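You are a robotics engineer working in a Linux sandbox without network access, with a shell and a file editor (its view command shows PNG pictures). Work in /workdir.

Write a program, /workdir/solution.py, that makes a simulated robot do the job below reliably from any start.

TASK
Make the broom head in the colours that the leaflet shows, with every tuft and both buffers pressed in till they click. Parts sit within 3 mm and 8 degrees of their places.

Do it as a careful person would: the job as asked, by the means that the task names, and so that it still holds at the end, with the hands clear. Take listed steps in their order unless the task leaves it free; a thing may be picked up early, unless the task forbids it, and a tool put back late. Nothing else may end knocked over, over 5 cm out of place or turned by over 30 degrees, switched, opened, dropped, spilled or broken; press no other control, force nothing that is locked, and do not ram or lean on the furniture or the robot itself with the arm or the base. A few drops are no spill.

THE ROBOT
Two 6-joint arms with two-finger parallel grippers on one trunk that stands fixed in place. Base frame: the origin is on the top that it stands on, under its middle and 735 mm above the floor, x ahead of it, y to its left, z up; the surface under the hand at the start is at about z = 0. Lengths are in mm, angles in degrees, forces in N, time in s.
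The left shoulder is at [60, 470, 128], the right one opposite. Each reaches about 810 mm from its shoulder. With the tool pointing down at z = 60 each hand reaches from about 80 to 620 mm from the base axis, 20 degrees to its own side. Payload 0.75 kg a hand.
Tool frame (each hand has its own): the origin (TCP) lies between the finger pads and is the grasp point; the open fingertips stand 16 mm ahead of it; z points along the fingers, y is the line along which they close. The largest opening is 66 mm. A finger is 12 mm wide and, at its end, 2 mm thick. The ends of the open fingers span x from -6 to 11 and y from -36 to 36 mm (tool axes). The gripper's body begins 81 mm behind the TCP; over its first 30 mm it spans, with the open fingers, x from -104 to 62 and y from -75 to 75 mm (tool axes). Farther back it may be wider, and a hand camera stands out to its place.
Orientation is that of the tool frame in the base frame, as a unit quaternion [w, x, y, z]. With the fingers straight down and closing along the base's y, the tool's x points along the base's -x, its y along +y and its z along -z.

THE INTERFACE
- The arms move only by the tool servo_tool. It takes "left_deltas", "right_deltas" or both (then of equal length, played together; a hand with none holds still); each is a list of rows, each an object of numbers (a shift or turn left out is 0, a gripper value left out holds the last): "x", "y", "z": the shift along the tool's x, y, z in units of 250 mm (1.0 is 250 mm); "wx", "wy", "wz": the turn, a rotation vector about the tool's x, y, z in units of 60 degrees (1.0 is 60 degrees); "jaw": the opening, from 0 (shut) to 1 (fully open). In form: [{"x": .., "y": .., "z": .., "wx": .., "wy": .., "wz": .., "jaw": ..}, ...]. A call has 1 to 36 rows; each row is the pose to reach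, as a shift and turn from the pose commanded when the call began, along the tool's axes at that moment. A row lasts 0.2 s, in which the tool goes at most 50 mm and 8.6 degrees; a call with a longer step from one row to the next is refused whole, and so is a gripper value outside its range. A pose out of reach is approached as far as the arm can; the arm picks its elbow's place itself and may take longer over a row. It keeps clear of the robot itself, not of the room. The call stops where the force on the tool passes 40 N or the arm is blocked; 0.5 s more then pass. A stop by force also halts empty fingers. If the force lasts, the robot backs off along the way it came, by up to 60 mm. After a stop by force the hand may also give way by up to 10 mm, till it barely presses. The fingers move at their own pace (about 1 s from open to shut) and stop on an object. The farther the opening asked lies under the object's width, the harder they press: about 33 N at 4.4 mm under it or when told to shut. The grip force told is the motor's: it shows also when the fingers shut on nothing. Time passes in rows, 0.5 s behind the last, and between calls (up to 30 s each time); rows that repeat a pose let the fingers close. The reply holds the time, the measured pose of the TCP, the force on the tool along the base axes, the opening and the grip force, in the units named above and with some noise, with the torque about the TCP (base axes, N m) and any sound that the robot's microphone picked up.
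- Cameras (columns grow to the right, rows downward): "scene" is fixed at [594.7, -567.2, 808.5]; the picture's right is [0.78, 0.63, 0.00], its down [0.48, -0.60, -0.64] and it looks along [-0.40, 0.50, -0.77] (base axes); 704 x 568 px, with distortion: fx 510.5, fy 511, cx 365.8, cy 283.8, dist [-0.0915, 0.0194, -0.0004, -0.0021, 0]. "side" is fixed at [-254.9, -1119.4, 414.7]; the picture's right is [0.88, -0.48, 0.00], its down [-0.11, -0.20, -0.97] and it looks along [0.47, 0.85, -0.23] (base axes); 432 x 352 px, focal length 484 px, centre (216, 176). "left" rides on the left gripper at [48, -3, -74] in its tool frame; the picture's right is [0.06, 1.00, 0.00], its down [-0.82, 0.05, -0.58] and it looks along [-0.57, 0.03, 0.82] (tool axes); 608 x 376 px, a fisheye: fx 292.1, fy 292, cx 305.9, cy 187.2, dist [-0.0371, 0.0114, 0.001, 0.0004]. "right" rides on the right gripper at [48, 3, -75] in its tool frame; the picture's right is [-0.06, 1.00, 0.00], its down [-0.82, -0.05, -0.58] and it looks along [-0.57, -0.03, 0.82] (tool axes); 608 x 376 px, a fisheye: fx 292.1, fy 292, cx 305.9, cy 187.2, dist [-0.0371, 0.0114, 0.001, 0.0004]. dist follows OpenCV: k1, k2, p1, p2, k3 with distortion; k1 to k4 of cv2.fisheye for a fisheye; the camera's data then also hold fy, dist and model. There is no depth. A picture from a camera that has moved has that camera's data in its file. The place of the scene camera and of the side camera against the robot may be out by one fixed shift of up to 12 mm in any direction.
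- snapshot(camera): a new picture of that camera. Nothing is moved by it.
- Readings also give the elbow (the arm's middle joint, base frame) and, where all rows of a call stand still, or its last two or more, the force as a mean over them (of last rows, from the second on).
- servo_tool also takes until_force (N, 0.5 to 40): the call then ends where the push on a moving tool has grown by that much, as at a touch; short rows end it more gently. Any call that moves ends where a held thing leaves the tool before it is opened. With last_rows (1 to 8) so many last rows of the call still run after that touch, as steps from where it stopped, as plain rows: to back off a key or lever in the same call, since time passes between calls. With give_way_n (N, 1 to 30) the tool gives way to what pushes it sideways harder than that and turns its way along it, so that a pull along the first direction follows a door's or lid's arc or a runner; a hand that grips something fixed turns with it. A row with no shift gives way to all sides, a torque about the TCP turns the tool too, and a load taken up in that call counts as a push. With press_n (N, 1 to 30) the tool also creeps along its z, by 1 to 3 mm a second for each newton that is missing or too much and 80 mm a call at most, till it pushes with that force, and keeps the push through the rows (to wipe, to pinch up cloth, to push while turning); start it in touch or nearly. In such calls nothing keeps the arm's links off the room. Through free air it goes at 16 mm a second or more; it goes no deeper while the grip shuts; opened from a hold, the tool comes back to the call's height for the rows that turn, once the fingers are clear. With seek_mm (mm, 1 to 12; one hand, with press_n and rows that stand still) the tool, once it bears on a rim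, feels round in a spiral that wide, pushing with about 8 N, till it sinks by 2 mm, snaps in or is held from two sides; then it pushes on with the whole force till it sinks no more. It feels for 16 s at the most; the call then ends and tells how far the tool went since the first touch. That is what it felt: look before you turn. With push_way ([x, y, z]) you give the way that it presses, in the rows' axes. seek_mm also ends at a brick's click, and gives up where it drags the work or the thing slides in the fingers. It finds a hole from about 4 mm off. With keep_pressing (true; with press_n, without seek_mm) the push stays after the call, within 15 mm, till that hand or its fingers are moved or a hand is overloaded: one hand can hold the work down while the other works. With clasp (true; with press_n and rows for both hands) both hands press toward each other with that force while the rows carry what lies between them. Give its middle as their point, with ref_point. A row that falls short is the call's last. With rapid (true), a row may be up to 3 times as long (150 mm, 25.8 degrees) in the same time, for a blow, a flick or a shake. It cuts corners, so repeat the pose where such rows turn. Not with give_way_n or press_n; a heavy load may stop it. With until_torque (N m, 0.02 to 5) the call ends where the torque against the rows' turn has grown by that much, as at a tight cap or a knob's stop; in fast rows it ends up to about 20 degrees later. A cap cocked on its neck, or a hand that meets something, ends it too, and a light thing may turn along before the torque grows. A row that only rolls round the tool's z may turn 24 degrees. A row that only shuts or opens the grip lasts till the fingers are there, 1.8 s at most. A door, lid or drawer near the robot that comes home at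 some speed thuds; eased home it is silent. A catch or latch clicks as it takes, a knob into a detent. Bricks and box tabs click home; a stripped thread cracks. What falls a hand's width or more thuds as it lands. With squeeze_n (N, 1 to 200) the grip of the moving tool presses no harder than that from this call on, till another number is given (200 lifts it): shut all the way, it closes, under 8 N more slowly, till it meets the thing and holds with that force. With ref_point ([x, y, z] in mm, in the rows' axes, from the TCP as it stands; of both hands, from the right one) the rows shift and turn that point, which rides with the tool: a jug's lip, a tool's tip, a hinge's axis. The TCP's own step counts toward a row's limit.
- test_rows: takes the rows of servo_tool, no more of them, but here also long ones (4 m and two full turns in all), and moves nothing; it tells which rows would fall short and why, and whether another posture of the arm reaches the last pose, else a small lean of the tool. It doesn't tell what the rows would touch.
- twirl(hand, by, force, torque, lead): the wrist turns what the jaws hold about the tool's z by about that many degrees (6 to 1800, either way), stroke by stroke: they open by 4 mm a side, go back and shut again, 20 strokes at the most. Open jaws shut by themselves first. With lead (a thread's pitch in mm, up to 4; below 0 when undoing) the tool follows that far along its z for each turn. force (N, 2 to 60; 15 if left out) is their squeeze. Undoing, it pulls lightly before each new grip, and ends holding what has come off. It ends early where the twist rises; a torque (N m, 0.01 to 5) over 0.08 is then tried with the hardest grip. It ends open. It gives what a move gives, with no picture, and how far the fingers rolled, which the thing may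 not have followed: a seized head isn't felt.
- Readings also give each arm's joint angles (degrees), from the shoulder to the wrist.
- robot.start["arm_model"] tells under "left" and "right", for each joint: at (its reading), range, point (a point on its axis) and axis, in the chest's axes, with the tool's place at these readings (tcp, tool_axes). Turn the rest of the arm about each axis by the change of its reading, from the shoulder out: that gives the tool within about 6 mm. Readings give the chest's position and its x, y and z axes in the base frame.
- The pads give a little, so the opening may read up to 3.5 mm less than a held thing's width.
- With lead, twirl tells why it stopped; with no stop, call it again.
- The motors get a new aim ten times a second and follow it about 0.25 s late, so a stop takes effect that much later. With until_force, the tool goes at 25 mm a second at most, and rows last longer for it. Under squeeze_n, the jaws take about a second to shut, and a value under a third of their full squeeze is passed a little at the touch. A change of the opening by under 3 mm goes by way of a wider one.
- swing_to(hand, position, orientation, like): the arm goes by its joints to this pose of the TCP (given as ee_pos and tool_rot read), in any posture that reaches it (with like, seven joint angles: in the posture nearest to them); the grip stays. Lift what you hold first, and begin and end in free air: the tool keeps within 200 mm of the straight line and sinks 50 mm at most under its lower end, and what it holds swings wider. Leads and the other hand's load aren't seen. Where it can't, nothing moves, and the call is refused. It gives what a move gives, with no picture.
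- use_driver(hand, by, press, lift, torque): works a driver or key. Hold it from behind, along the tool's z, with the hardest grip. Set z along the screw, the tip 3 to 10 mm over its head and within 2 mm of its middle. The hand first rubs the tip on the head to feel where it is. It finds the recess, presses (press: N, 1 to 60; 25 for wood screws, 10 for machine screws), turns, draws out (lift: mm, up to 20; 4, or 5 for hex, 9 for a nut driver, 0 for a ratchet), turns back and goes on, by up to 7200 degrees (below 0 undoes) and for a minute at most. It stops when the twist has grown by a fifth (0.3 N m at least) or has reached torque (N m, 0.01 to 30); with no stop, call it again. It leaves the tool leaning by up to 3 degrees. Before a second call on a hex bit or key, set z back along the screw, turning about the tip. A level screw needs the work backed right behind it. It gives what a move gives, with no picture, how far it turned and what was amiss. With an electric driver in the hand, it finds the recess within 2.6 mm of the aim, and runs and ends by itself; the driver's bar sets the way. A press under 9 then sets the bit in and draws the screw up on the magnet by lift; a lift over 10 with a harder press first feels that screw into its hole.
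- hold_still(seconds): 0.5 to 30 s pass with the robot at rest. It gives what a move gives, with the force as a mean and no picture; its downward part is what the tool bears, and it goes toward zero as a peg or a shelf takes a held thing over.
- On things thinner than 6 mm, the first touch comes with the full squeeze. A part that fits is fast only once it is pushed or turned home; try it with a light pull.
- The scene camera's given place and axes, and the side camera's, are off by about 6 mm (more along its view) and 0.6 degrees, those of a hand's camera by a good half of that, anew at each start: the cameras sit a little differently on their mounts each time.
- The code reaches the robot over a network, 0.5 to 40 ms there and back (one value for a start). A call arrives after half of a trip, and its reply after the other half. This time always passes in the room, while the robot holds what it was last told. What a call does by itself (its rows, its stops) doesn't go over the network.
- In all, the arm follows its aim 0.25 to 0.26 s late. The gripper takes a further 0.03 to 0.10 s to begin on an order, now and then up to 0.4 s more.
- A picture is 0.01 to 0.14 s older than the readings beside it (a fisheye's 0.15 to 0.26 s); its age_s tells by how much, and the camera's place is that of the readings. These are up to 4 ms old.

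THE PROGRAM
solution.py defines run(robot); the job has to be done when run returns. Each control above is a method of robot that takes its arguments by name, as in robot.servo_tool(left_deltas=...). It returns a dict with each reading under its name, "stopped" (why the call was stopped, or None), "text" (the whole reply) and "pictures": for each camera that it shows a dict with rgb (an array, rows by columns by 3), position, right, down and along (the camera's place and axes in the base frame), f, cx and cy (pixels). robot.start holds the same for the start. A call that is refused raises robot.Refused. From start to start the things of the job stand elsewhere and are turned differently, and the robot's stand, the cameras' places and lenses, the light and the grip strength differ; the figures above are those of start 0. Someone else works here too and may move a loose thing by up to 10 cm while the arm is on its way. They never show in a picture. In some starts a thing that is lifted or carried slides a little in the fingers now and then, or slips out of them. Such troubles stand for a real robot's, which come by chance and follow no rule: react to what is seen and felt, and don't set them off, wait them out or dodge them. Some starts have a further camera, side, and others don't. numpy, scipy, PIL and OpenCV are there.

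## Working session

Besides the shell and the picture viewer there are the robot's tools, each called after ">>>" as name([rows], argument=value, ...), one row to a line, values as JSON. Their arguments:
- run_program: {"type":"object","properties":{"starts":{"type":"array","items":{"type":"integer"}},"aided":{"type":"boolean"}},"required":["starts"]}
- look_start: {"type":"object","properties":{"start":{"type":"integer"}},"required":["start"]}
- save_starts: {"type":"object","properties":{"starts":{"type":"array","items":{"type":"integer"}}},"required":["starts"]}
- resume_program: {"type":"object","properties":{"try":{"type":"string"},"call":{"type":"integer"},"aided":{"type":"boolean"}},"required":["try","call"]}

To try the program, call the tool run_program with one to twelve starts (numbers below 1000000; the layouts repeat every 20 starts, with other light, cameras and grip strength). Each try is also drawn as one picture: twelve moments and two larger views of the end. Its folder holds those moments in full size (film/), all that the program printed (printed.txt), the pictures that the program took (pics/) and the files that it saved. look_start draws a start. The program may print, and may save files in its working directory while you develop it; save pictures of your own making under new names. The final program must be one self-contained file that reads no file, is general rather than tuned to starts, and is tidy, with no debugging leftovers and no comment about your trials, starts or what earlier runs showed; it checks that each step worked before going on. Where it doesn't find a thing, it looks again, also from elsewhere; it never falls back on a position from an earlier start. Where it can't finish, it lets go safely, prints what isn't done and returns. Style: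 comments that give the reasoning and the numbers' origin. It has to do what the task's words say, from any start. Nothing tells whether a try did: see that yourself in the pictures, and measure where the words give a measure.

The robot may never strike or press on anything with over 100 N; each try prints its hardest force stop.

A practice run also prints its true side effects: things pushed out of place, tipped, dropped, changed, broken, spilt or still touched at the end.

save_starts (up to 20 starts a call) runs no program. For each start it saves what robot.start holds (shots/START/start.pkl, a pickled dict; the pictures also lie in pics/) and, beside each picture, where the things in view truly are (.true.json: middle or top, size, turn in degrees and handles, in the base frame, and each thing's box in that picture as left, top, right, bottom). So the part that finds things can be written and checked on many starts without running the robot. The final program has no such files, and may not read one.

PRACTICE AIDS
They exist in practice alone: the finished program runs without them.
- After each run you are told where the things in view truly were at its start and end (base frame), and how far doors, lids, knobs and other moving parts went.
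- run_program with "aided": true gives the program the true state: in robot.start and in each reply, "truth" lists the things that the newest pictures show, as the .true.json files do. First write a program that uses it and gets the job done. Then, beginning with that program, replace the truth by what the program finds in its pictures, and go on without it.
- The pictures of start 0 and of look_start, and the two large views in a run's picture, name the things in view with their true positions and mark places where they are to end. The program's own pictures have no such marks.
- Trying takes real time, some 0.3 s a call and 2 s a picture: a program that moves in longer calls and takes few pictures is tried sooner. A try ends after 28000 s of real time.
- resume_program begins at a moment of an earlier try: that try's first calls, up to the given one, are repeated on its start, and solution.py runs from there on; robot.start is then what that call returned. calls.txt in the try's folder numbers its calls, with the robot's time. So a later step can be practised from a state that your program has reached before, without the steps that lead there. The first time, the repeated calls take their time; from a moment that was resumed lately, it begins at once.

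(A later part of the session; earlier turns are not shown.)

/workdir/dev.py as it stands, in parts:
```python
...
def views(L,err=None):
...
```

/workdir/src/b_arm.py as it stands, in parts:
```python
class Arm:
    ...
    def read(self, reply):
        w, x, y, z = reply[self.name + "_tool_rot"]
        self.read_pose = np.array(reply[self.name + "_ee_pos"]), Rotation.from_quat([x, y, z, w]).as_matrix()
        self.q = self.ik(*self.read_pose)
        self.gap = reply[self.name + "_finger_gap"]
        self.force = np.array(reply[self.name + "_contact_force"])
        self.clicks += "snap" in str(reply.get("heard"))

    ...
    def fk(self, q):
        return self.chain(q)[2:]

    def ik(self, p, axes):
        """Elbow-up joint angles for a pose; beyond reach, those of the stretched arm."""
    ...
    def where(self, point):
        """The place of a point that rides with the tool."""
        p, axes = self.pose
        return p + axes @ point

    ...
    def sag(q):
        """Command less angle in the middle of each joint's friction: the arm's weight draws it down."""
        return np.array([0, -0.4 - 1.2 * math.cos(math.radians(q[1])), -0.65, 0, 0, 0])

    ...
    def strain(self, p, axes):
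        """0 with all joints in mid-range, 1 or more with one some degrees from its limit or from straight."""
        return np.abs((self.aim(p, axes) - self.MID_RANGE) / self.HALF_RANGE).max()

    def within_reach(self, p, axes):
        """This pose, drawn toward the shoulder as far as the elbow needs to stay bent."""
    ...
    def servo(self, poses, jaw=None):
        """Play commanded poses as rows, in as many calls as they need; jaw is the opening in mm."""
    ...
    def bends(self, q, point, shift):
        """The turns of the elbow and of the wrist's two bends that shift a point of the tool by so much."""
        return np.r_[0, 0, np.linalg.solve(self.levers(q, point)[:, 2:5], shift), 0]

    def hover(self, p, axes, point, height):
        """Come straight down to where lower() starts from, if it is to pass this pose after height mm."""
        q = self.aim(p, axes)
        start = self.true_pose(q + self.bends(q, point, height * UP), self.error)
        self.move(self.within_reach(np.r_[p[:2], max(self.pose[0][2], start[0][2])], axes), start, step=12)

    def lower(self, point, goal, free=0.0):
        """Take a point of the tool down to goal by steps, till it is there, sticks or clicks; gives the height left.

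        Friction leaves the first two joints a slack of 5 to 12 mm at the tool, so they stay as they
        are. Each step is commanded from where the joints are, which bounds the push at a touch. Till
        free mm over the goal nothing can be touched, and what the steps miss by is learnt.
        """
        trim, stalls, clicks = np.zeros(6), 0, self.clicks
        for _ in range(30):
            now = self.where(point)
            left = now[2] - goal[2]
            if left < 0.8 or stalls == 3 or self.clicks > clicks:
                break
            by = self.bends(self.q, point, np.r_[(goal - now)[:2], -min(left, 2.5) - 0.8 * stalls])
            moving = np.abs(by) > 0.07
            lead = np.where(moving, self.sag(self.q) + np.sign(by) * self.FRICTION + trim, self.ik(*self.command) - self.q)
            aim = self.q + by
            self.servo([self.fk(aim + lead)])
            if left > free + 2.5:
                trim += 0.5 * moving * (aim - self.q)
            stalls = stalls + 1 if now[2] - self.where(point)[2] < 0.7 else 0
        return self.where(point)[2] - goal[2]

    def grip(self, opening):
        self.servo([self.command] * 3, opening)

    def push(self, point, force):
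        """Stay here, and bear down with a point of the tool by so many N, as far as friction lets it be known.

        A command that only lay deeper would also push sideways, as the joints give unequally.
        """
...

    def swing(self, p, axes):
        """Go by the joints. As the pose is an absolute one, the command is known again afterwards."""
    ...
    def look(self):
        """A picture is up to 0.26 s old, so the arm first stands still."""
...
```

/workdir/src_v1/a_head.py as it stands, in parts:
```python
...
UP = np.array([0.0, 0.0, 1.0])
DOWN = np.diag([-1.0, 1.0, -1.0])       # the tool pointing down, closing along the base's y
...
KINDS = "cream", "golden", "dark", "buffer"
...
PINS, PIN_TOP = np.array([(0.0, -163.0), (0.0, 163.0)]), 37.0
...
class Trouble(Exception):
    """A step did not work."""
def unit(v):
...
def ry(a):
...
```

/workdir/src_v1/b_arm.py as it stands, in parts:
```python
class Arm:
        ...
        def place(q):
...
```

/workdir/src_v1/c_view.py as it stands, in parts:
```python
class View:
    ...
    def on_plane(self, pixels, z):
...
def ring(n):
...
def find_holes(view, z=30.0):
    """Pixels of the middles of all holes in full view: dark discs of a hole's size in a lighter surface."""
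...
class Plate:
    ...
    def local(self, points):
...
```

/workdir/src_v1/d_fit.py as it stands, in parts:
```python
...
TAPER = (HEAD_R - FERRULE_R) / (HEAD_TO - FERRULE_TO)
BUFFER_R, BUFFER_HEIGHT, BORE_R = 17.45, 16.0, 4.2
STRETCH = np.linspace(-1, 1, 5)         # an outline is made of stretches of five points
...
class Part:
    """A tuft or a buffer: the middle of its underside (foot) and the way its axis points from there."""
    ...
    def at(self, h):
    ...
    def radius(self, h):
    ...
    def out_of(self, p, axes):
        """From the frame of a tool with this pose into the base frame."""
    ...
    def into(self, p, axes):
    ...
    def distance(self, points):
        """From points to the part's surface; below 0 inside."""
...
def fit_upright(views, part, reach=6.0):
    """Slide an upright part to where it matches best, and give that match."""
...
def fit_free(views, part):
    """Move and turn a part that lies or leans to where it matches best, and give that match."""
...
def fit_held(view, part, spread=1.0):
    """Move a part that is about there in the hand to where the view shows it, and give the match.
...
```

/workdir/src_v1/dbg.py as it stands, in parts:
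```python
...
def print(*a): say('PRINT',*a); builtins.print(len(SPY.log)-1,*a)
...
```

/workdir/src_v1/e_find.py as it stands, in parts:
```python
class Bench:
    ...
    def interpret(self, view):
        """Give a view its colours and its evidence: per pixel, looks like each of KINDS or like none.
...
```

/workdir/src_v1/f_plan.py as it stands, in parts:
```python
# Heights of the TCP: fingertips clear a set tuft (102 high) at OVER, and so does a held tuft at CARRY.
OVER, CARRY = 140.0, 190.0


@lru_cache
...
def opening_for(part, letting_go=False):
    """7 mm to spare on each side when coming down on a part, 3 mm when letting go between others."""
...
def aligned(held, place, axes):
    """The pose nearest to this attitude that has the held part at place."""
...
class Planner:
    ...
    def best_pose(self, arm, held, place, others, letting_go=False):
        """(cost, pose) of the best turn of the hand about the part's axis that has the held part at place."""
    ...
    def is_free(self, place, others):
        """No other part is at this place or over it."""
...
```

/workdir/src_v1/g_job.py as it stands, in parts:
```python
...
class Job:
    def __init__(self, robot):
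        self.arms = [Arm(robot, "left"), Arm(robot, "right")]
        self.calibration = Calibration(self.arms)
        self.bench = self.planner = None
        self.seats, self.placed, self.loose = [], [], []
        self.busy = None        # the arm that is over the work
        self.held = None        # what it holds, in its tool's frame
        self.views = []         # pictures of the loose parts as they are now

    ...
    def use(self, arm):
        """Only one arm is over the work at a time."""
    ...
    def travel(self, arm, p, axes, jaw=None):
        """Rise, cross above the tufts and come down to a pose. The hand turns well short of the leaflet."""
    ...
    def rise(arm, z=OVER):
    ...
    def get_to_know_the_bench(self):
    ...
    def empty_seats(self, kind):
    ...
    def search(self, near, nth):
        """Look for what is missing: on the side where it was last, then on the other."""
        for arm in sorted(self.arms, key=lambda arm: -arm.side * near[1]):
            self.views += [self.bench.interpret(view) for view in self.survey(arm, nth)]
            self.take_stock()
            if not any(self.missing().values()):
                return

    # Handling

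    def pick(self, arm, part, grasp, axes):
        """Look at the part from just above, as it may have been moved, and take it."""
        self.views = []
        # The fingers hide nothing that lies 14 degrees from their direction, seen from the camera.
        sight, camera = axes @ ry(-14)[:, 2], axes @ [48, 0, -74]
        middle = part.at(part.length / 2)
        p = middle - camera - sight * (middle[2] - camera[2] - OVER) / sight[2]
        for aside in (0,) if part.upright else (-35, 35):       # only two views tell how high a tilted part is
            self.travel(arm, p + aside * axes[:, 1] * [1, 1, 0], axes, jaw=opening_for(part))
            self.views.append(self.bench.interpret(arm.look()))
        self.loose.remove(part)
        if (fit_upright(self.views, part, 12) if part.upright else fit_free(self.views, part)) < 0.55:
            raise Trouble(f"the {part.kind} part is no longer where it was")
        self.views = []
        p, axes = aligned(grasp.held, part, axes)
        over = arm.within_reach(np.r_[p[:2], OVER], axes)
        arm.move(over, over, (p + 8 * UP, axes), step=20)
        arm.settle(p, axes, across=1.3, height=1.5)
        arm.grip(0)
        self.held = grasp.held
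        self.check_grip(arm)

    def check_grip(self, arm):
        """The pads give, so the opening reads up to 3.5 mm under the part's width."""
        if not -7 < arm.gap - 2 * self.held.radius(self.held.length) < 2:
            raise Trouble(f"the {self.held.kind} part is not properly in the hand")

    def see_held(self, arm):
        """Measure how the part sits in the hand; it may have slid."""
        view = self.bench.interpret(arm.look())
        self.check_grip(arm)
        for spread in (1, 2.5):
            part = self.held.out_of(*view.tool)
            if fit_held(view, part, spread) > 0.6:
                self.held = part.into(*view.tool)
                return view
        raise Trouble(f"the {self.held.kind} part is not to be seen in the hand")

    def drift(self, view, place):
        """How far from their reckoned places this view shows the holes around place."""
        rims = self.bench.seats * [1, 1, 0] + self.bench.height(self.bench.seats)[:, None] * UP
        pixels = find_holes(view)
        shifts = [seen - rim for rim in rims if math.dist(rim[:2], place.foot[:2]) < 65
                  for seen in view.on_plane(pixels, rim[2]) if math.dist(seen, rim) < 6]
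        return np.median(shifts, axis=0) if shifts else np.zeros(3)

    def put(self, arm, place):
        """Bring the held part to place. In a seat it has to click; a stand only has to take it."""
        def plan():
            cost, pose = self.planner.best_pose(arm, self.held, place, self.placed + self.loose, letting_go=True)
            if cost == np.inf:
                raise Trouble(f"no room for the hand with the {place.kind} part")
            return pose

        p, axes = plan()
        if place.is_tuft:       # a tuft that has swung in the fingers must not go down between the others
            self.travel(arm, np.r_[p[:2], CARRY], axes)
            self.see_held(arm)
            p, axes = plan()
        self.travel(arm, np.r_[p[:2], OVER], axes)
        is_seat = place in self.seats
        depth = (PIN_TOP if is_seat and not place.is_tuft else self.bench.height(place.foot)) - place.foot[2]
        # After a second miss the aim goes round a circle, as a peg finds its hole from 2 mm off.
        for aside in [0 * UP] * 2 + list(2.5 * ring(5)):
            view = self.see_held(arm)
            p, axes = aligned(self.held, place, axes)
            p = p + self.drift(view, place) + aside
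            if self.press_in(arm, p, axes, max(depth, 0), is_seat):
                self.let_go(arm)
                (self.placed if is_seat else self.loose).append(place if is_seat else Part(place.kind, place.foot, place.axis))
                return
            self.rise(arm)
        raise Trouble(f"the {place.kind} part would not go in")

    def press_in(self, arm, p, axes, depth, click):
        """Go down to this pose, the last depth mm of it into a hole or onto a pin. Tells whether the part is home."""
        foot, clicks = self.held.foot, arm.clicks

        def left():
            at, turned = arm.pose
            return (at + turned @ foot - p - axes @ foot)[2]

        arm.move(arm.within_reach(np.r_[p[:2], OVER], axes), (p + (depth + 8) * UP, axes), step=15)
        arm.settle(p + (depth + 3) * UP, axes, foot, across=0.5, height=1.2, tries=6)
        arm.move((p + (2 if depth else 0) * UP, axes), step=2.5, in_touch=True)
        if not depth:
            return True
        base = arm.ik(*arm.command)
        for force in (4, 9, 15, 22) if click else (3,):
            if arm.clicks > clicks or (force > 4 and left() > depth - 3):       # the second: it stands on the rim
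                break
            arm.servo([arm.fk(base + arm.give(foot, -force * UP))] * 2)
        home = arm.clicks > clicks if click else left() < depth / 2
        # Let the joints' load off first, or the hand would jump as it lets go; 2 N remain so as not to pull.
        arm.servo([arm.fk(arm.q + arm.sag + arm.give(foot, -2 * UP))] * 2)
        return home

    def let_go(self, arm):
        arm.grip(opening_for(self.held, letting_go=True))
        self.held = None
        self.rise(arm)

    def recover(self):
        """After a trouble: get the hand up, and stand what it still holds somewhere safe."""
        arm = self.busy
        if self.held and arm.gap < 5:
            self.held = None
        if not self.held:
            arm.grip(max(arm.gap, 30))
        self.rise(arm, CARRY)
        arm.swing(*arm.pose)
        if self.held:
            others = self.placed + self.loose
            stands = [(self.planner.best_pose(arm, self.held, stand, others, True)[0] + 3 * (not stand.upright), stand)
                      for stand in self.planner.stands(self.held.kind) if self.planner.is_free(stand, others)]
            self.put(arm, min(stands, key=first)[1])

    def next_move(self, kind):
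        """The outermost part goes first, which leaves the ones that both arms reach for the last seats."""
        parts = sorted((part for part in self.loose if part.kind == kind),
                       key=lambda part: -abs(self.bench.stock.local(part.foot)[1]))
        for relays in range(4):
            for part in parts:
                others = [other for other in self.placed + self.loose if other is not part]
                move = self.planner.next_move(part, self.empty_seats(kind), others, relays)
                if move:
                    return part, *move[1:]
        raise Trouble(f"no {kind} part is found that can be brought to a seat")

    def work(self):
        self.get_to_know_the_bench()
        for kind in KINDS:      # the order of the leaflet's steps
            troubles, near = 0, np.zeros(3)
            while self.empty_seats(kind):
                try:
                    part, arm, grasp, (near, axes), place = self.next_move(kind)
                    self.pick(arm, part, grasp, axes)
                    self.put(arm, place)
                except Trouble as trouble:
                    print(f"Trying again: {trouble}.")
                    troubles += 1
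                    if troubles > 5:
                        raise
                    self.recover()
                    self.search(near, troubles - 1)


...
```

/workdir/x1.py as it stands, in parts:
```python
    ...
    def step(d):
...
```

```bash
cd /workdir && cat src/dbg.py src/spy.py dev.py h2.py h3.py s1.py x4.py mk.sh
```

```text
import pickle, time, traceback, builtins
class Spy:
    """dev only: records calls"""
    def __init__(s,robot): s._r=robot; s.start=robot.start; s.Refused=robot.Refused; s.log=[('start',{},s.cp(robot.start))]; s.truth=robot.start.get('truth'); s.t=0
    def cp(s,r):
        d={k:v for k,v in r.items() if k!='pictures'}; d['pictures']={c:dict(p) for c,p in r.get('pictures',{}).items()}; return d
    def __getattr__(s,n):
        f=getattr(s._r,n)
        def g(**k):
            r=f(**k); s.log.append((n,k,s.cp(r))); s.truth=r.get('truth',s.truth); s.t=r.get('time_s',s.t)
            extra={a:b for a,b in r.items() if not a.startswith(('left','right','chest')) and a not in('text','pictures','truth','time_s','taken','head pan, tilt','stops so far') and b}
            if extra: say('   reply',n,extra)
            return r
        return g
SPY=None; _F=None; KEEP=[]; JOB=None
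def fmt(x):
    if isinstance(x,np.ndarray): return np.round(x,2 if np.abs(x).max(initial=0)<=1 else 1).tolist()
    if isinstance(x,(float,np.floating)): return round(float(x),2)
    if isinstance(x,Part): return '%s%s%s'%(x.kind,fmt(x.foot),'' if x.axis[2]==1 else fmt(x.axis))
    if isinstance(x,Arm): return x.name
    return x
def say(*a):
    global _F
    if _F is None: _F=open('say.txt','w')
    builtins.print('%d %.0fs'%(len(SPY.log)-1,SPY.t),*map(fmt,a),file=_F,flush=True)
def print(*a): say('PRINT',*a); builtins.print(len(SPY.log)-1,*a)
def keep(tag,**k): KEEP.append((len(SPY.log)-1,tag,k))
def T3(p): return (p.kind,p.foot.copy(),p.axis.copy())
def wrap(owner,name,before=None,after=None):
    f=owner[name] if isinstance(owner,dict) else getattr(owner,name)
    def g(*a,**k):
        if before: before(*a,**k)
        r=f(*a,**k)
        if after: after(r,*a,**k)
        return r
    if isinstance(owner,dict): owner[name]=g
    else: setattr(owner,name,g)
def state(j): return dict(err=[a.error for a in j.arms],sag=[a.sag for a in j.arms],plates=[p.place.copy() for p in j.calibration.plates],sheet=j.bench.sheet,seats=[T3(p) for p in j.seats],placed=[j.seats.index(p) for p in j.placed],loose=[T3(p) for p in j.loose],busy=j.busy and j.busy.name,held=j.held and T3(j.held),board=[a.board_colour for a in j.arms])
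def near_truth(p):
    c=p.at(p.length/2); T=[t for t in SPY.truth or [] if p.kind in t['name']]
    if not T: return ''
    t=min(T,key=lambda t:math.dist(c,t['centre'])); return 'truth-%s tilt %s'%(fmt(np.array(t['centre'])-c),t['tilt'])
G=globals(); PICK=[0]; PRE=[None]
wrap(Job,'take_stock',after=lambda r,j:(say('STOCK',j.missing(),*[p for p in j.loose if not p.upright]),keep('stock',**state(j))))
wrap(Job,'next_move',before=lambda j,k:keep('state',**state(j)))
wrap(Job,'pick',before=lambda j,a,p,g,ax:(say('PICK',a,p,'L',g.lean,'q',a.aim(*aligned(g.held,p,ax)).round()),PICK.__setitem__(0,1)),after=lambda r,j,a,*x:say('  gap',a.gap,a.force))
wrap(Job,'put',before=lambda j,a,p:say(' PUT',p))
wrap(Job,'recover',before=lambda j:PICK.__setitem__(0,0))
def _fit(r,v,p,*a):
    if PICK[0]: PICK[0]=0; say('  look',r,p,near_truth(p)); keep('look',part=T3(p),q=r)
wrap(G,'fit_upright',after=_fit); wrap(G,'fit_free',after=_fit)
wrap(G,'fit_held',before=lambda v,p,s:PRE.__setitem__(0,T3(p)),after=lambda r,v,p,s:(say('  held',r,p.into(*v.tool),'gap',v.gap,'q',v.q.round(),near_truth(p)),keep('held',part=T3(p),prior=PRE[0],q=r)))
wrap(Job,'drift',after=lambda r,*a:say('  drift',r))
wrap(Arm,'settle',after=lambda r,a,*x,**k:say('  settle',r,'sag',a.sag))
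GOAL=[None]
wrap(Job,'press_in',before=lambda j,a,p,ax,d,c:GOAL.__setitem__(0,p+ax@j.held.foot),after=lambda r,j,a,*x:say('  home',r,j.held.out_of(*a.pose).foot-GOAL[0],a.force))
wrap(Arm,'give',before=lambda a,pt,f:say('    at',a.pose[0]+a.pose[1]@pt-GOAL[0],'F',a.force,'next',float(-f[2])))
wrap(Job,'__init__',after=lambda r,j,robot:G.__setitem__('JOB',j))
_run=run
def run(robot):
    global SPY
    SPY=Spy(robot)
    try: _run(SPY)
    except Exception: say(traceback.format_exc()); builtins.print(traceback.format_exc()[-600:])
    finally: pickle.dump((SPY.log,KEEP),open('log.pkl','wb'))


import pickle, time, traceback, builtins
class Spy:
    """dev only: records calls"""
    def __init__(s,robot): s._r=robot; s.start=robot.start; s.Refused=robot.Refused; s.log=[('start',{},s.cp(robot.start))]; s.truth=robot.start.get('truth'); s.t=0
    def cp(s,r):
        d={k:v for k,v in r.items() if k!='pictures'}; d['pictures']={c:dict(p) for c,p in r.get('pictures',{}).items()}; return d
    def __getattr__(s,n):
        f=getattr(s._r,n)
        def g(**k):
            r=f(**k); s.log.append((n,k,s.cp(r))); s.truth=r.get('truth',s.truth); s.t=r.get('time_s',s.t)
            extra={a:b for a,b in r.items() if not a.startswith(('left','right','chest')) and a not in('text','pictures','truth','time_s','taken','head pan, tilt','stops so far') and b}
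            if extra: say('   reply',n,extra)
            return r
        return g
SPY=None; _F=None; KEEP=[]; JOB=None
def fmt(x):
    if isinstance(x,np.ndarray): return np.round(x,2 if np.abs(x).max(initial=0)<=1 else 1).tolist()
    if isinstance(x,(float,np.floating)): return round(float(x),2)
    if isinstance(x,Part): return '%s%s%s'%(x.kind,fmt(x.foot),'' if x.axis[2]==1 else fmt(x.axis))
    if isinstance(x,Arm): return x.name
    return x
def say(*a):
    global _F
    if _F is None: _F=open('say.txt','w')
    builtins.print('%d %.0fs'%(len(SPY.log)-1,SPY.t),*map(fmt,a),file=_F,flush=True)
def print(*a): say('PRINT',*a); builtins.print(len(SPY.log)-1,*a)
def keep(tag,**k): KEEP.append((len(SPY.log)-1,tag,k))
def T3(p): return (p.kind,p.foot.copy(),p.axis.copy())
def wrap(owner,name,before=None,after=None):
    f=owner[name] if isinstance(owner,dict) else getattr(owner,name)
    def g(*a,**k):
        if before: before(*a,**k)
        r=f(*a,**k)
        if after: after(r,*a,**k)
        return r
    if isinstance(owner,dict): owner[name]=g
    else: setattr(owner,name,g)
_run=run
def run(robot):
    global SPY
    SPY=Spy(robot)
    try: _run(SPY)
    except Exception: say(traceback.format_exc()); builtins.print(traceback.format_exc()[-600:])
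    finally: pickle.dump((SPY.log,KEEP),open('log.pkl','wb'))
import glob,pickle,cv2,numpy as np,json
np.set_printoptions(suppress=True,linewidth=170,precision=2)
for f in sorted(glob.glob('/workdir/src/[a-z]_*.py')): exec(compile(open(f).read(),f,'exec'))
from mont import mont
def load(d):
    o=pickle.load(open(f'/workdir/runs/{d}/log.pkl','rb'))
    if isinstance(o,list): return [('snapshot' if r['tag']=='snap' else r['tag'],{},r) for r in o],[]
    return o
def views(L,err=None):
    class R: start=L[0][2]
    arms={h:Arm(R,h) for h in('left','right')}; V={}
    if err is not None: arms['left'].error,arms['right'].error=[np.r_[e,np.zeros(17-len(e))] for e in err]
    for i,(n,k,r) in enumerate(L):
        if 'left_ee_pos' in r:
            for a in arms.values(): a.read(r)
        for h in arms:
            if h in r.get('pictures',{}) and i>0: V[i]=View(arms[h],r['pictures'][h])
    return arms,V
def bgr(a): return np.clip(a,0,255).astype(np.uint8)[...,::-1].copy()
def truth(s):
    T={}
    for c in ('scene','left','right','side'):
        for t in json.load(open(f'/workdir/shots/{s%20}/pics/000_{c}.true.json'))['things']: T[(t['name'],tuple(t['centre']))]=t
    return list(T.values())
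def scene(s):
    L,K=load(s); C=pickle.load(open(f'/tmp/cal_{s}.pkl','rb')); arms,V=views(L,C['err'])
    T={}
    for n,k,r in L:
        for t in r.get('truth',[]): T[(t['name'],tuple(t['centre']))]=t
    return arms,list(V.values()),Plate(STOCK_HOLES,C['plates'][0]),[Plate(RACK_HOLES,p) for p in C['plates'][1:]],list(T.values())
from dev import *
import sys
def draw(v,p,im,k=1,col=(0,255,0)):
    a=unit(np.cross(p.axis,[1,0,.1])); b=np.cross(p.axis,a)
    for h,r in (((0,PEG_R),(PEG_LENGTH,FERRULE_R),(FERRULE_TO,FERRULE_R),(HEAD_TO,HEAD_R)) if p.is_tuft else ((0,BUFFER_R),(16,BUFFER_R),(16,BORE_R))):
        for u in v.project(p.at(h)+ring(20)@np.array([a,b,p.axis])*r): cv2.circle(im,tuple(((u+.5)*k-.5).round().astype(int).tolist()),1,col,-1)
def dots(v,P,im,k,col):
    for u in v.project(P): cv2.circle(im,tuple(((u+.5)*k-.5).round().astype(int).tolist()),1,col,-1)
def setup(run):
    L,K=load(run); S=[k for k in K if k[1] in('state','stock')][0][2]; arms,V=views(L,S['err'])
    B=Bench(Plate(STOCK_HOLES,S['plates'][0]),list(arms.values())); B.sheet=S['sheet']; return L,K,arms,V,B
if __name__=='__main__':
  ims=[]
  for run in sys.argv[1:]:
    L,K,arms,V,B=setup(run)
    for i,t,k in K:
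        if t in('held',) and k['part'][0]=='buffer' and i<600:
            v=V[i]; im=cv2.resize(bgr(255*(v.rgb/220)**.55),None,fx=2,fy=2,interpolation=cv2.INTER_CUBIC); draw(v,Part(*k['part']),im,2)
            for pin in PINS: dots(v,B.stock.at([*pin,33-36])+ring(12)*3.6,im,2,(0,0,255))
            ims.append(im[230:630,420:820])
  mont(ims[:8],4,'v/a.png')
from h2 import *
import dev
def cases(runs):
  for run in runs:
    L,K,arms,V,B=setup(run)
    # gauge: truth of placed tufts less their seats
    T={}
    for n,k,r in L[:480]:
        for t in r.get('truth') or []:
            if 'tuft' in t['name'] and abs(t['centre'][2]-62)<1.5:
                s=min(range(14),key=lambda j:math.dist(B.seats[j][:2],t['centre'][:2]))
                if math.dist(B.seats[s][:2],t['centre'][:2])<8: T[s]=np.array(t['centre'])-B.seats[s]-[0,0,40]
    S=np.array([B.seats[s] for s in T]); G=np.array(list(T.values()))
    A=np.c_[np.ones(len(S)),S[:,1]]; co=np.linalg.lstsq(A,G,rcond=None)[0]
    print(run,'gauge',co[0],co[1]*100,'rms',(G-A@co).std(0))
    for i,t,k in K:
        if t=='held' and i<600:
            v=B.interpret(V[i]); p=Part(*k['part']); c=p.at(p.length/2)
            tr=min([t for t in L[i][2]['truth'] if p.kind in t['name']],key=lambda t:math.dist(t['centre'],c))
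            if abs(B.stock.local(c)[0])<40 and v.tool[0][2]<165: yield run,i,v,Part(*k['prior']),np.array(tr['centre'])-co[0]-co[1]*c[1],tr
if __name__=='__main__':
  C=list(cases(['010_start0','010_start9','010_start14'])); out={}
  for run,i,v,prior,c,tr in C:
    p=Part(prior.kind,prior.foot,prior.axis); fit_held(v,p); d=c-p.at(p.length/2)
    x=unit(v.tool[1][:,0]*[1,1,0]); out.setdefault((p.kind,),[]).append([d@x,d@v.tool[1][:,1],d[2]]); out.setdefault((run,v.arm.name,p.is_tuft),[]).append([d@x,d@v.tool[1][:,1],d[2]])
  for k,d in out.items(): print(k,len(d),np.mean(d,0),np.std(d,0))
  print(tr)
import sys,re
for d in sys.argv[1:]:
    print('==',d); line=''
    for l in open(f'runs/{d}/say.txt'):
        w=l.split()
        if 'PICK' in l: print(line); line=f"{w[0]} {w[3][0]} {w[4].split('[')[0][:4]} L{l.split(' L ')[1].split()[0]}"
        elif ' look ' in l: line+=f' look{w[3]}'
        elif ' held ' in l: tilt=l.split('tilt')[-1].strip() if 'tilt' in l else ''; line+=f' h{w[3]}/{tilt}'
        elif ' drift ' in l: st=True; n0=int(w[0])
        elif ' settle ' in l and 'n0' in dir() and st: line+=f" |s{int(w[0])-n0-1}"+l[l.index('['):l.index(']')+1].replace(' ',''); st=False; fa=True
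        elif ' at ' in l and 'next' in l:
            if fa: line+=' at'+l[l.index('['):l.index(']')+1].replace(' ',''); fa=False
            if 'next 2.0' in l: line+=' F'+l.split('F [')[1].split(']')[0].split(',')[2].strip()
        elif ' home ' in l: line+=' '+w[3][0]
        elif 'PRINT' in l: line+=' !'+l.split('PRINT')[1].strip()[:60]
    print(line)

def run(robot):
  arms=[Arm(robot,'left'),Arm(robot,'right')]
  for a in arms: a.swing(*Job.parked(a))
  for a in arms:
    foot=Grasp('cream',14,(2.5,0,0),70).held.foot; p=np.array([250,60 if a.side>0 else 30,130.]); ax=attitude(-50 if a.side>0 else 90,14)
    E6=np.eye(6)[5]; E4=np.eye(6)[3]
    for var in range(7):
        a.swing(p+60*UP,ax); a.move((p+40*UP,ax),step=5); c=a.ik(*a.command); T=[]
        for k in range(16):
            d=a.bends(c,foot,-2*UP); c=c+d+E4*.06*(1 if k<8 else -1)
            rows=[[c],[c+E6*4,c],[c+E6*2,c],[c+E6*2,c-E6*2,c],[c+E6*8,c],[c-d*2,c],[c-d+E6*4,c-d-E6*2,c]][var]
            a.servo([a.fk(x) for x in rows])
            P,A=a.command; T.append((a.where(foot)-P-A@foot)@rz(c[0]))
        keep('v',var=var,T=np.array(T))
    a.swing(*Job.parked(a))
#!/bin/bash
cat src/[a-z]_*.py "$@" > solution.py
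```

```bash
cd /workdir && python3 s1.py 010_start0 010_start14 | cut -c1-200; grep -n -A22 "PUT buffer" runs/010_start0/say.txt | cut -c1-150 | head -60
```

```text
== 010_start0

123 l crea L14 look0.7 h0.89/2 h0.9/2 |s6[0.39,0.7,-0.85] at[0.2,-4.5,11.7] F21.9 F h0.93/8 |s5[-0.2,0.41,-0.47] at[0.5,-0.6,2.9] F25.9 F h0.98/4 |s6[-1.5,-0.4,-2.1] at[-2.1,0.4,2.9] F8.5 T
178 l crea L14 look0.88 h1.01/2 h1.13/4 |s6[0.2,0.3,1.5] at[0.4,-0.3,4.7] F4.3 T
204 l crea L14 look0.9 h0.89/1 h0.92/0 |s6[-0.3,3.6,-0.4] at[0.7,-0.7,5.0] F8.5 T
229 l crea L14 look0.92 h0.89/2 h0.97/2 |s1[0.3,-0.4,-1.0] at[0.4,-0.5,8.3] F5.9 T
249 r crea L14 look0.94 h1.19/1 h1.17/1 |s2[0.3,-0.0,-1.2] at[-0.55,0.02,0.81] F8.8 T
270 l crea L14 look0.9 h0.89/1 h0.98/2 |s3[-0.26,-0.18,0.29] at[-0.2,-0.2,2.0] F7.9 T
294 r gold L14 look0.97 h0.96/1 h0.94/1 |s1[0.15,0.3,-0.37] at[1.1,0.1,2.3] F7.9 T
315 r gold L14 look1.0 h1.06/1 h1.05/1 |s6[0.28,-0.4,0.28] at[0.8,0.1,2.5] F8.6 T
341 r gold L14 look1.02 h0.99/2 h1.01/2 |s6[2.2,-1.0,1.1] at[-0.2,0.4,2.2] F4.3 T
365 r gold L14 look0.98 h1.04/1 h1.07/1 |s4[0.1,-0.26,-0.06] at[0.2,-0.3,1.3] F2.7 T
388 r dark L14 look0.77 h0.85/3 h0.84/1 |s6[0.16,0.11,0.48] at[-0.8,0.9,2.8] F7.2 T
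413 r dark L14 look0.9 h0.98/2 h0.87/1 |s6[0.21,-0.17,-0.53] at[0.8,-0.1,3.2] F4.7 T
439 l dark L14 look0.87 h0.94/2 h0.97/3 |s6[-0.04,0.37,-0.3] at[0.9,0.2,3.2] F8.1 T
464 l dark L14 look0.97 h0.94/0 h0.95/3 |s6[0.77,-0.34,-0.18] at[0.1,-1.4,5.4] F9.2 T
490 l buff L8 look0.94 h0.92/0 |s6[-0.7,0.7,-1.2] at[0.4,-1.7,11.1] F6.8 T
512 r buff L8 look1.01 !Trying again: the buffer part is not properly in the hand.
566 r buff L8 look1.02 h1.0/1 |s1[0.45,-0.17,0.17] at[-0.2,1.2,1.3] F9.3 T !16 placed
== 010_start14

123 l crea L14 look0.96 h1.03/2 h0.93/1 |s6[-0.8,-0.6,-1.2] at[0.2,-0.1,2.7] F7.1 T
149 l crea L14 look0.9 h1.06/1 h1.03/2 |s2[-0.06,0.4,0.12] at[1.0,-0.71,0.9] F4.2 T
169 r crea L14 look0.8 h0.86/1 h0.87/1 |s5[-0.19,-0.32,-0.12] at[-0.1,0.7,5.6] F9.5 T
195 l crea L14 look1.02 h0.69/1 h0.95/4 |s6[0.64,-0.14,0.04] at[0.9,-0.8,3.0] F8.1 T
222 l crea L14 look0.64 h1.05/0 h1.11/2 |s6[-0.24,0.84,-0.22] at[0.8,-0.4,4.4] F6.4 T
248 l crea L14 look0.81 h0.94/1 h0.9/1 |s6[2.2,0.5,1.2] at[-1.3,-3.3,3.9] F10.1 T
273 r gold L14 look1.09 h1.0/0 h1.0/1 |s6[1.3,-1.6,-0.6] at[0.8,0.3,3.4] F7.4 T
299 r gold L14 look0.92 h0.97/1 h0.98/1 |s6[-0.49,-0.11,-0.32] at[2.6,2.7,5.8] F10.1 T
324 l gold L14 look1.06 h0.98/1 h0.97/0 |s1[0.08,-0.25,-0.07] at[0.5,-0.3,1.8] F3.3 T
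345 l gold L14 look0.91 h0.92/1 h0.91/1 |s2[0.01,-0.24,0.6] at[0.6,-0.3,2.3] F3.2 T
366 r dark L14 look0.99 h0.94/1 h0.96/1 |s4[0.14,-0.42,0.38] at[2.8,4.5,12.6] F14.8 F h0.94/2 |s6[-0.49,-0.01,-0.05] at[0.4,0.2,5.3] F5.6 T
403 r dark L14 look0.77 h1.02/1 h1.02/1 |s6[-0.7,-1.4,-1.6] at[0.7,5.2,7.5] F8.6 T
429 l dark L14 look0.9 h0.96/1 h0.98/2 |s1[0.23,0.28,0.3] at[-0.4,-0.6,2.4] F10.4 T
450 l dark L14 look1.01 h0.97/1 h0.99/2 |s6[-0.75,0.34,-0.04] at[-0.4,-0.7,2.6] F4.9 T
475 l buff L8 look0.96 h0.98/1 |s5[-0.03,0.17,0.0] at[2.0,-0.9,10.8] F9.8 F h0.99/7 |s6[0.15,-0.21,0.51] at[0.4,-1.7,3.1] F9.2 T
517 l buff L18 look1.08 h1.0/0 |s5[-0.08,0.19,0.28] T
537 r buff L18 look1.05 h0.98/1 |s4[-0.35,-0.23,-0.3] at[0.3,-0.3,10.0] F18.6 F h0.96/13 |s6[10.5,-4.0,1.5] at[10.5,-3.1,19.1] !Trying again: the right arm was stopped: stopped in row 2 (r h1.03/2 |s5
627 r buff L8 look1.04 hservo_tool/ hTrying/
679 r buff L8 look1.05 h0.99/1 |s6[1.3,0.6,2.1] !Trying again: the right arm was stopped: stopped in row 8 (r h1.03/2 |s2[0.14,-0.38,0.42] T
750 r buff L8 look1.06 h0.99/0 |s6[0.6,0.7,1.5] at[1.4,3.1,16.8] F34.3 F h0.99/0 |s6[1.4,0.6,1.0] at[1.7,1.3,17.9] F31.5 F h0.95/1 |s6[0.8,0.7,1.5] !Trying again: the right arm was stopped: stopped in
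213:496 684s  PUT buffer[261.6, 129.4, 22.0]
214-499 687s   held 0.92 buffer[4.2, 0.4, 20.8][-0.13, 0.0, -0.99] gap 34.6 q [-57.0, -73.0, 89.0, -6.0, 67.0, 34.0] truth-[-1.4, -0.8, 1.3] tilt 0
215-499 687s   drift [0.0, 0.0, 0.0]
216-506 695s   settle [-0.7, 0.7, -1.2] sag [0.2, -1.1, -0.6, 0.2, -0.0, 0.0]
217-507 697s     at [0.4, -1.7, 11.1] F [-4.1, 3.0, 14.1] next 4.0
218-508 698s     at [0.09, -0.79, 0.64] F [-1.9, 0.0, 1.7] next 9.0
219-509 698s    reply servo_tool {'heard': 'snap'}
220-509 698s     at [-0.4, -1.1, -0.7] F [-0.9, 0.5, 6.8] next 2.0
221-510 699s   home True [-0.5, -1.0, -0.7] [-0.8, 0.4, -0.9]
222-512 702s PICK right buffer[320.0, -279.4, 12.0] L 8 q [40.0, -75.0, 116.0, -10.0, 47.0, 65.0]
223-516 710s   look 1.01 buffer[319.8, -279.6, 12.0] truth-[-3.9, -1.4, 0.0] tilt 0
224-520 715s   settle [0.6, -0.7, -1.3] sag [-0.08, -0.63, -0.54, 0.15, 0.0, -0.14]
225-521 717s PRINT Trying again: the buffer part is not properly in the hand.
226-566 768s STOCK {'cream': 0, 'golden': 0, 'dark': 0, 'buffer': 0}
227-566 768s PICK right buffer[250.9, -288.2, 12.0] L 8 q [38.0, -83.0, 126.0, 10.0, 49.0, -85.0]
228-569 777s   look 1.02 buffer[251.2, -288.8, 12.0] truth-[-4.2, -1.2, 0.0] tilt 0
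229-571 780s   settle [-0.57, 0.75, -0.56] sag [-0.12, -0.32, -0.78, 0.08, 0.26, -0.05]
230-572 781s   gap 34.3 [0.1, -0.3, 2.6]
231:572 781s  PUT buffer[263.0, -196.6, 22.0]
232-575 786s   held 1.0 buffer[5.1, 0.2, 21.0][-0.13, 0.02, -0.99] gap 34.3 q [51.0, -83.0, 102.0, 4.0, 67.0, -38.0] truth-[-3.5, -2.7, 2.6] tilt 1
233-575 786s   drift [0.0, 0.0, 0.0]
234-577 789s   settle [0.45, -0.17, 0.17] sag [0.03, -0.7, -0.52, 0.46, -0.02, -0.5]
235-578 791s     at [-0.2, 1.2, 1.3] F [0.1, 0.0, 1.3] next 4.0
236-579 792s     at [-0.2, 1.1, 0.3] F [1.4, 1.7, 1.9] next 9.0
237-580 792s     at [-0.5, 0.6, -1.4] F [3.2, 2.2, 3.4] next 15.0
238-581 793s    reply servo_tool {'heard': 'snap'}
239-581 793s     at [-0.1, 0.7, -2.3] F [1.1, 1.0, 9.3] next 2.0
240-582 794s   home True [-0.1, 0.8, -2.4] [-0.6, -2.9, 2.4]
241-585 802s PRINT 16 placed
```

```bash
cd /workdir && python3 - <<'EOF'
import re
s=open('src/b_arm.py').read()
old=s[s.index("    def lower(self"):s.index("    def grip(self")]
new='''    def lower(self, point, goal, free=0.0):
        """Take a point of the tool down to goal by steps, till it is there, sticks or clicks; gives the height left.

        Friction leaves the first two joints a slack of 5 to 12 mm at the tool, so they stay as they
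        are. Each step is commanded from where the joints are, which bounds the push at a touch. Till
        free mm over the goal nothing can be touched, and what the steps miss by is learnt. A roll out
        and back, which swings the point by 1.4 mm at the most, halves the scatter of a step.
        """
        trim, stalls, clicks = np.zeros(6), 0, self.clicks
        roll = np.r_[0, 0, 0, 0, 0, 80 / max(20, math.hypot(*point[:2]))]
        for _ in range(50):
            now = self.where(point)
            left = now[2] - goal[2]
            if left < 0.8 or stalls == 3 or self.clicks > clicks:
                break
            by = self.bends(self.q, point, np.r_[(goal - now)[:2], -min(left, 2.5) - 0.8 * stalls])
            moving = np.abs(by) > 0.07
            lead = np.where(moving, self.sag(self.q) + np.sign(by) * self.FRICTION + trim, self.ik(*self.command) - self.q)
            aim = self.q + by
            self.servo([self.fk(aim + lead + roll), self.fk(aim + lead)])
            if left > free + 2.5:
                trim += 0.5 * moving * (aim - self.q)
            stalls = stalls + 1 if now[2] - self.where(point)[2] < 0.7 else 0
        return self.where(point)[2] - goal[2]

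'''
s=s.replace(old,new); open('src/b_arm.py','w').write(s)

s=open('src/g_job.py').read()
head=s[:s.index("    # Handling")]
head=head.replace('''        self.seats, self.placed, self.loose = [], [], []
''','''        self.seats, self.placed, self.loose = [], [], []
        self.silent = []        # seats whose part is in and was pressed, but gave no click
''')
tail='''    # Handling

    def pick(self, arm, part, grasp, axes):
        """Look at the part from just above, as it may have been moved, and take it."""
        self.views = []
        # The fingers hide nothing that lies 14 degrees from their direction, seen from the camera.
        sight, camera = axes @ ry(-14)[:, 2], axes @ [48, 0, -74]
        middle = part.at(part.length / 2)
        p = middle - camera - sight * (middle[2] - camera[2] - OVER) / sight[2]
        for aside in (0,) if part.upright else (-35, 35):       # only two views tell how high a tilted part is
            self.travel(arm, p + aside * axes[:, 1] * [1, 1, 0], axes, jaw=opening_for(part))
            self.views.append(self.bench.interpret(arm.look()))
        self.loose.remove(part)
        if (fit_upright(self.views, part, 12) if part.upright else fit_free(self.views, part)) < 0.5:
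            raise Trouble(f"the {part.kind} part is no longer where it was")
        self.views = []
        p, axes = aligned(grasp.held, part, axes)
        over = arm.within_reach(np.r_[p[:2], OVER], axes)
        arm.move(over, step=20)
        arm.hover(p, axes, TCP, 10)
        if arm.lower(TCP, p) > 3:
            raise Trouble(f"something is in the fingers' way to the {part.kind} part")
        taken = part.into(*arm.pose)
        arm.grip(0)
        if not fits(part, arm.gap):
            raise Trouble(f"the fingers did not close on the {part.kind} part")
        self.held = Part(part.kind, taken.foot * [1, 0, 1], unit(taken.axis * [1, 0, 1]))       # the pads centre it

    def see_held(self, arm):
        """Measure how the part sits in the hand; it may have slid."""
        view = self.bench.interpret(arm.look())
        for spread in (1, 2.5) if arm.gap > 5 else ():
            part = self.held.out_of(*view.tool)
            if fit_held(view, part, spread) > 0.6:
                self.held = part.into(*view.tool)
                return view
        raise Trouble(f"the {self.held.kind} part is not properly in the hand")

    def drift(self, view, place):
        """How far from their reckoned places this view shows the holes around place."""
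        rims = self.bench.seats * [1, 1, 0] + self.bench.height(self.bench.seats)[:, None] * UP
        pixels = find_holes(view)
        shifts = [seen - rim for rim in rims if math.dist(rim[:2], place.foot[:2]) < 65
                  for seen in view.on_plane(pixels, rim[2]) if math.dist(seen, rim) < 6]
        return np.median(shifts, axis=0) if shifts else np.zeros(3)

    def bring_over(self, arm, place):
        """Carry the held part over place. Gives the tool's attitude there, and where the last view shows place."""
        # A tuft is first seen higher up: one that has swung in the fingers must not go down between the others.
        for height in (CARRY, OVER) if place.is_tuft else (OVER,):
            cost, pose = self.planner.best_pose(arm, self.held, place, self.placed + self.loose, letting_go=True)
            if cost == np.inf:
                raise Trouble(f"no room for the hand with the {place.kind} part")
            self.travel(arm, np.r_[pose[0][:2], height], pose[1])
            view = self.see_held(arm)
        return pose[1], place.foot + self.drift(view, place)

    def put(self, arm, place):
        """Bring the held part to place. In a seat it has to click; a stand only has to take it."""
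        is_seat, clicks = place in self.seats, arm.clicks
        rim = PIN_TOP if is_seat and not place.is_tuft else self.bench.height(place.foot)
        depth = max(0, rim - place.foot[2])
        # After a second miss the aim goes round a circle, as a part finds its way from 1.5 mm off.
        for aside in [0 * UP] * 2 + list(2.2 * ring(6)):
            axes, goal = self.bring_over(arm, place)
            goal, foot = goal + aside, self.held.foot
            arm.hover(*aligned(self.held, Part(place.kind, goal + depth / 2 * UP, place.axis), axes), foot, depth / 2 + 14)
            if arm.lower(foot, goal, depth + 1) < max(depth - 4, 4):
                break
            arm.push(foot, 0)       # it stands on the rim
            self.rise(arm)
        else:
            raise Trouble(f"the {place.kind} part would not go in")
        if is_seat:
            self.press(arm, foot, clicks)
        # From here on it is never pulled: the stock is light, and would come out of its cradle.
        self.let_go(arm)
        if is_seat and arm.clicks > clicks:
            self.placed.append(place)
        else:
            self.loose.append(Part(place.kind, place.foot, place.axis))

    @staticmethod
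    def press(arm, point, clicks):
        """Press harder and harder till one more click is heard; it takes 3 to 11 N."""
        for force in (6, 10, 15, 20, 26):
            if arm.clicks == clicks:
                arm.push(point, force)

    def let_go(self, arm):
        """The joints' load comes off first, or the hand would jump; 2 N remain so as not to pull."""
        arm.push(self.held.foot, 2)
        arm.grip(opening_for(self.held, letting_go=True))
        self.held = None
        self.rise(arm)

    def poke(self, arm, part, seat, axes):
        """Press a part that is in its seat home with the shut fingertips."""
        top, clicks = seat.at(seat.length), arm.clicks
        p = top - axes @ FINGERTIPS
        self.travel(arm, np.r_[p[:2], OVER + 10], axes, jaw=0)
        arm.hover(p, axes, FINGERTIPS, 24)
        arm.lower(FINGERTIPS, top, 16)
        self.press(arm, FINGERTIPS, clicks)
        arm.push(FINGERTIPS, 0)
        self.rise(arm)
        self.loose.remove(part)
        self.placed.append(seat)
        if arm.clicks == clicks:
            self.silent.append(seat)

    def set_down(self, arm):
        """Get rid of the held part: at a stand, or if its pose in the hand is unknown, on the clearest spot of the board."""
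        others = self.placed + self.loose
        stands = [(self.planner.best_pose(arm, self.held, stand, others, True)[0] + 3 * (not stand.upright), stand)
                  for stand in self.planner.stands(self.held.kind) if self.planner.is_free(stand, others)]
        try:
            self.put(arm, min(stands, key=first)[1])
        except Trouble:
            spots = [stand.foot for stand in self.planner.stands("buffer") if arm.strain(stand.foot + CARRY * UP, DOWN) < 1]
            spot = max(spots, key=lambda spot: min(other.distance(spot) for other in others + self.seats))
            self.travel(arm, spot + 90 * UP, DOWN)
            arm.lower(TCP, spot + 20 * UP, 70)
            self.let_go(arm)

    def recover(self):
        """After a trouble: get the hand up and empty."""
        arm = self.busy
        if arm.gap < 5:
            self.held = None
        elif not self.held:
            arm.grip(min(arm.gap + 6, 66))
        self.rise(arm, CARRY)
        arm.swing(*arm.pose)
        if self.held:
            self.set_down(arm)

    # The job

    def next_move(self, kind):
        """(part, arm, grasp, pose to pick at, place) for the next leg of a part of this kind to its seat."""
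        def options(part, goals, relays):
            move = self.planner.next_move(part, goals, [other for other in self.placed + self.loose if other is not part], relays)
            return [(part, *move[1:])] if move else []

        # The outermost part goes first, which leaves the ones that both arms reach for the last seats.
        parts = sorted((part for part in self.loose if part.kind == kind), key=lambda part: -abs(self.bench.stock.local(part.foot)[1]))
        seats = self.empty_seats(kind)
        ways = [(part, [seat], 0) for part in parts for seat in seats if sits_in(part, seat)]
        ways += [(part, seats, relays) for relays in range(4) for part in parts]
        # Failing those, what stands close to such a part is moved out of the way.
        ways += [(other, self.planner.stands(other.kind), 0) for other in self.loose
                 if any(0 < math.dist(other.at(other.length / 2), part.at(part.length / 2)) < 90 for part in parts)]
        for way in ways:
            for move in options(*way):
                return move
        raise Trouble(f"no {kind} part is found that can be brought to a seat")

    def work(self):
        for kind in KINDS:      # the order of the leaflet's steps
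            troubles, near = 0, np.zeros(3)
            while self.empty_seats(kind):
                try:
                    part, arm, grasp, (near, axes), place = self.next_move(kind)
                    if place in self.seats and sits_in(part, place):
                        self.poke(arm, part, place, axes)
                    else:
                        self.pick(arm, part, grasp, axes)
                        self.put(arm, place)
                except Trouble as trouble:
                    print(f"Trying again: {trouble}.")
                    troubles += 1
                    if troubles > 7:
                        raise
                    self.recover()
                    self.search(near, troubles - 1)


def fits(part, gap):
    """The pads give, so the opening reads up to 3.5 mm under the width of what they hold."""
    return -7 < gap - 2 * part.radius(part.length) < 2


def sits_in(part, seat):
    return part.upright and math.dist(part.foot[:2], seat.foot[:2]) < 4


def run(robot):
    job = Job(robot)
    try:
        job.get_to_know_the_bench()
        job.work()
    except Trouble as trouble:
        print(f"Stopped: {trouble}.")
    job.use(None)
    print(len(job.placed), "placed", len(job.silent), "silent")
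'''
open('src/g_job.py','w').write(head+tail)
s=open('src/f_plan.py').read()
s=s.replace('''OVER, CARRY = 140.0, 190.0
''','''OVER, CARRY = 140.0, 190.0
TCP, FINGERTIPS = np.zeros(3), np.array([4.5, 0, 16])       # in the tool's frame
''')
open('src/f_plan.py','w').write(s)
EOF
sed -i 's/BUFFER_R, BUFFER_HEIGHT, BORE_R = 17.45, 16.0, 4.2/BUFFER_R, BUFFER_HEIGHT, BORE_R = 17.15, 16.0, 4.1/' src/d_fit.py; time python3 h3.py
```

```text
010_start0 gauge [-3.14 -1.38  0.  ] [ 0.43 -0.01  0.  ] rms [0.   0.09 0.  ]
010_start9 gauge [-3.03  1.48  0.  ] [-0.65  0.    0.  ] rms [0.   0.14 0.  ]
010_start14 gauge [2.29 1.   0.  ] [-0.11  0.    0.  ] rms [0.   0.02 0.  ]
('cream',) 21 [-0.51  0.03  0.42] [1.77 0.78 1.92]
('010_start0', 'left', True) 9 [-1.42  0.6  -0.46] [1.45 0.53 1.33]
('010_start0', 'right', True) 7 [ 0.02 -0.86  1.49] [1.11 0.44 1.16]
('golden',) 12 [ 0.3  -0.32  1.1 ] [1.03 0.45 1.37]
('dark',) 13 [-0.18 -0.29  0.75] [1.   0.98 1.17]
('buffer',) 8 [ 0.08  0.08 -0.03] [0.83 0.97 0.81]
('010_start0', 'left', False) 1 [-0.86  1.25 -0.63] [0. 0. 0.]
('010_start0', 'right', False) 1 [-0.15 -0.68  0.47] [0. 0. 0.]
('010_start9', 'left', True) 8 [ 0.41 -0.17  1.86] [1.76 0.37 1.75]
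('010_start9', 'right', True) 7 [-0.55  0.17 -0.09] [0.66 0.35 1.71]
('010_start9', 'left', False) 1 [ 0.51 -0.22  0.08] [0. 0. 0.]
('010_start9', 'right', False) 1 [-1.49  0.75 -1.46] [0. 0. 0.]
('010_start14', 'left', True) 9 [0.32 0.26 0.43] [1.28 0.41 1.13]
('010_start14', 'right', True) 6 [ 0.12 -1.42  1.24] [0.99 0.41 0.99]
('010_start14', 'left', False) 2 [ 0.51  0.99 -0.38] [0.02 0.19 0.19]
('010_start14', 'right', False) 2 [ 0.82 -1.22  1.02] [0.46 0.02 0.24]
{'name': 'rubber buffer', 'centre': [259.0, -101.0, 127.0], 'size': [36.0, 34.0, 16.0], 'yaw': -145.0, 'tilt': 13, 'foot_top_z': [115.0, 139.0]}
real	0m21.426s
user	0m15.198s
sys	0m2.607s
```

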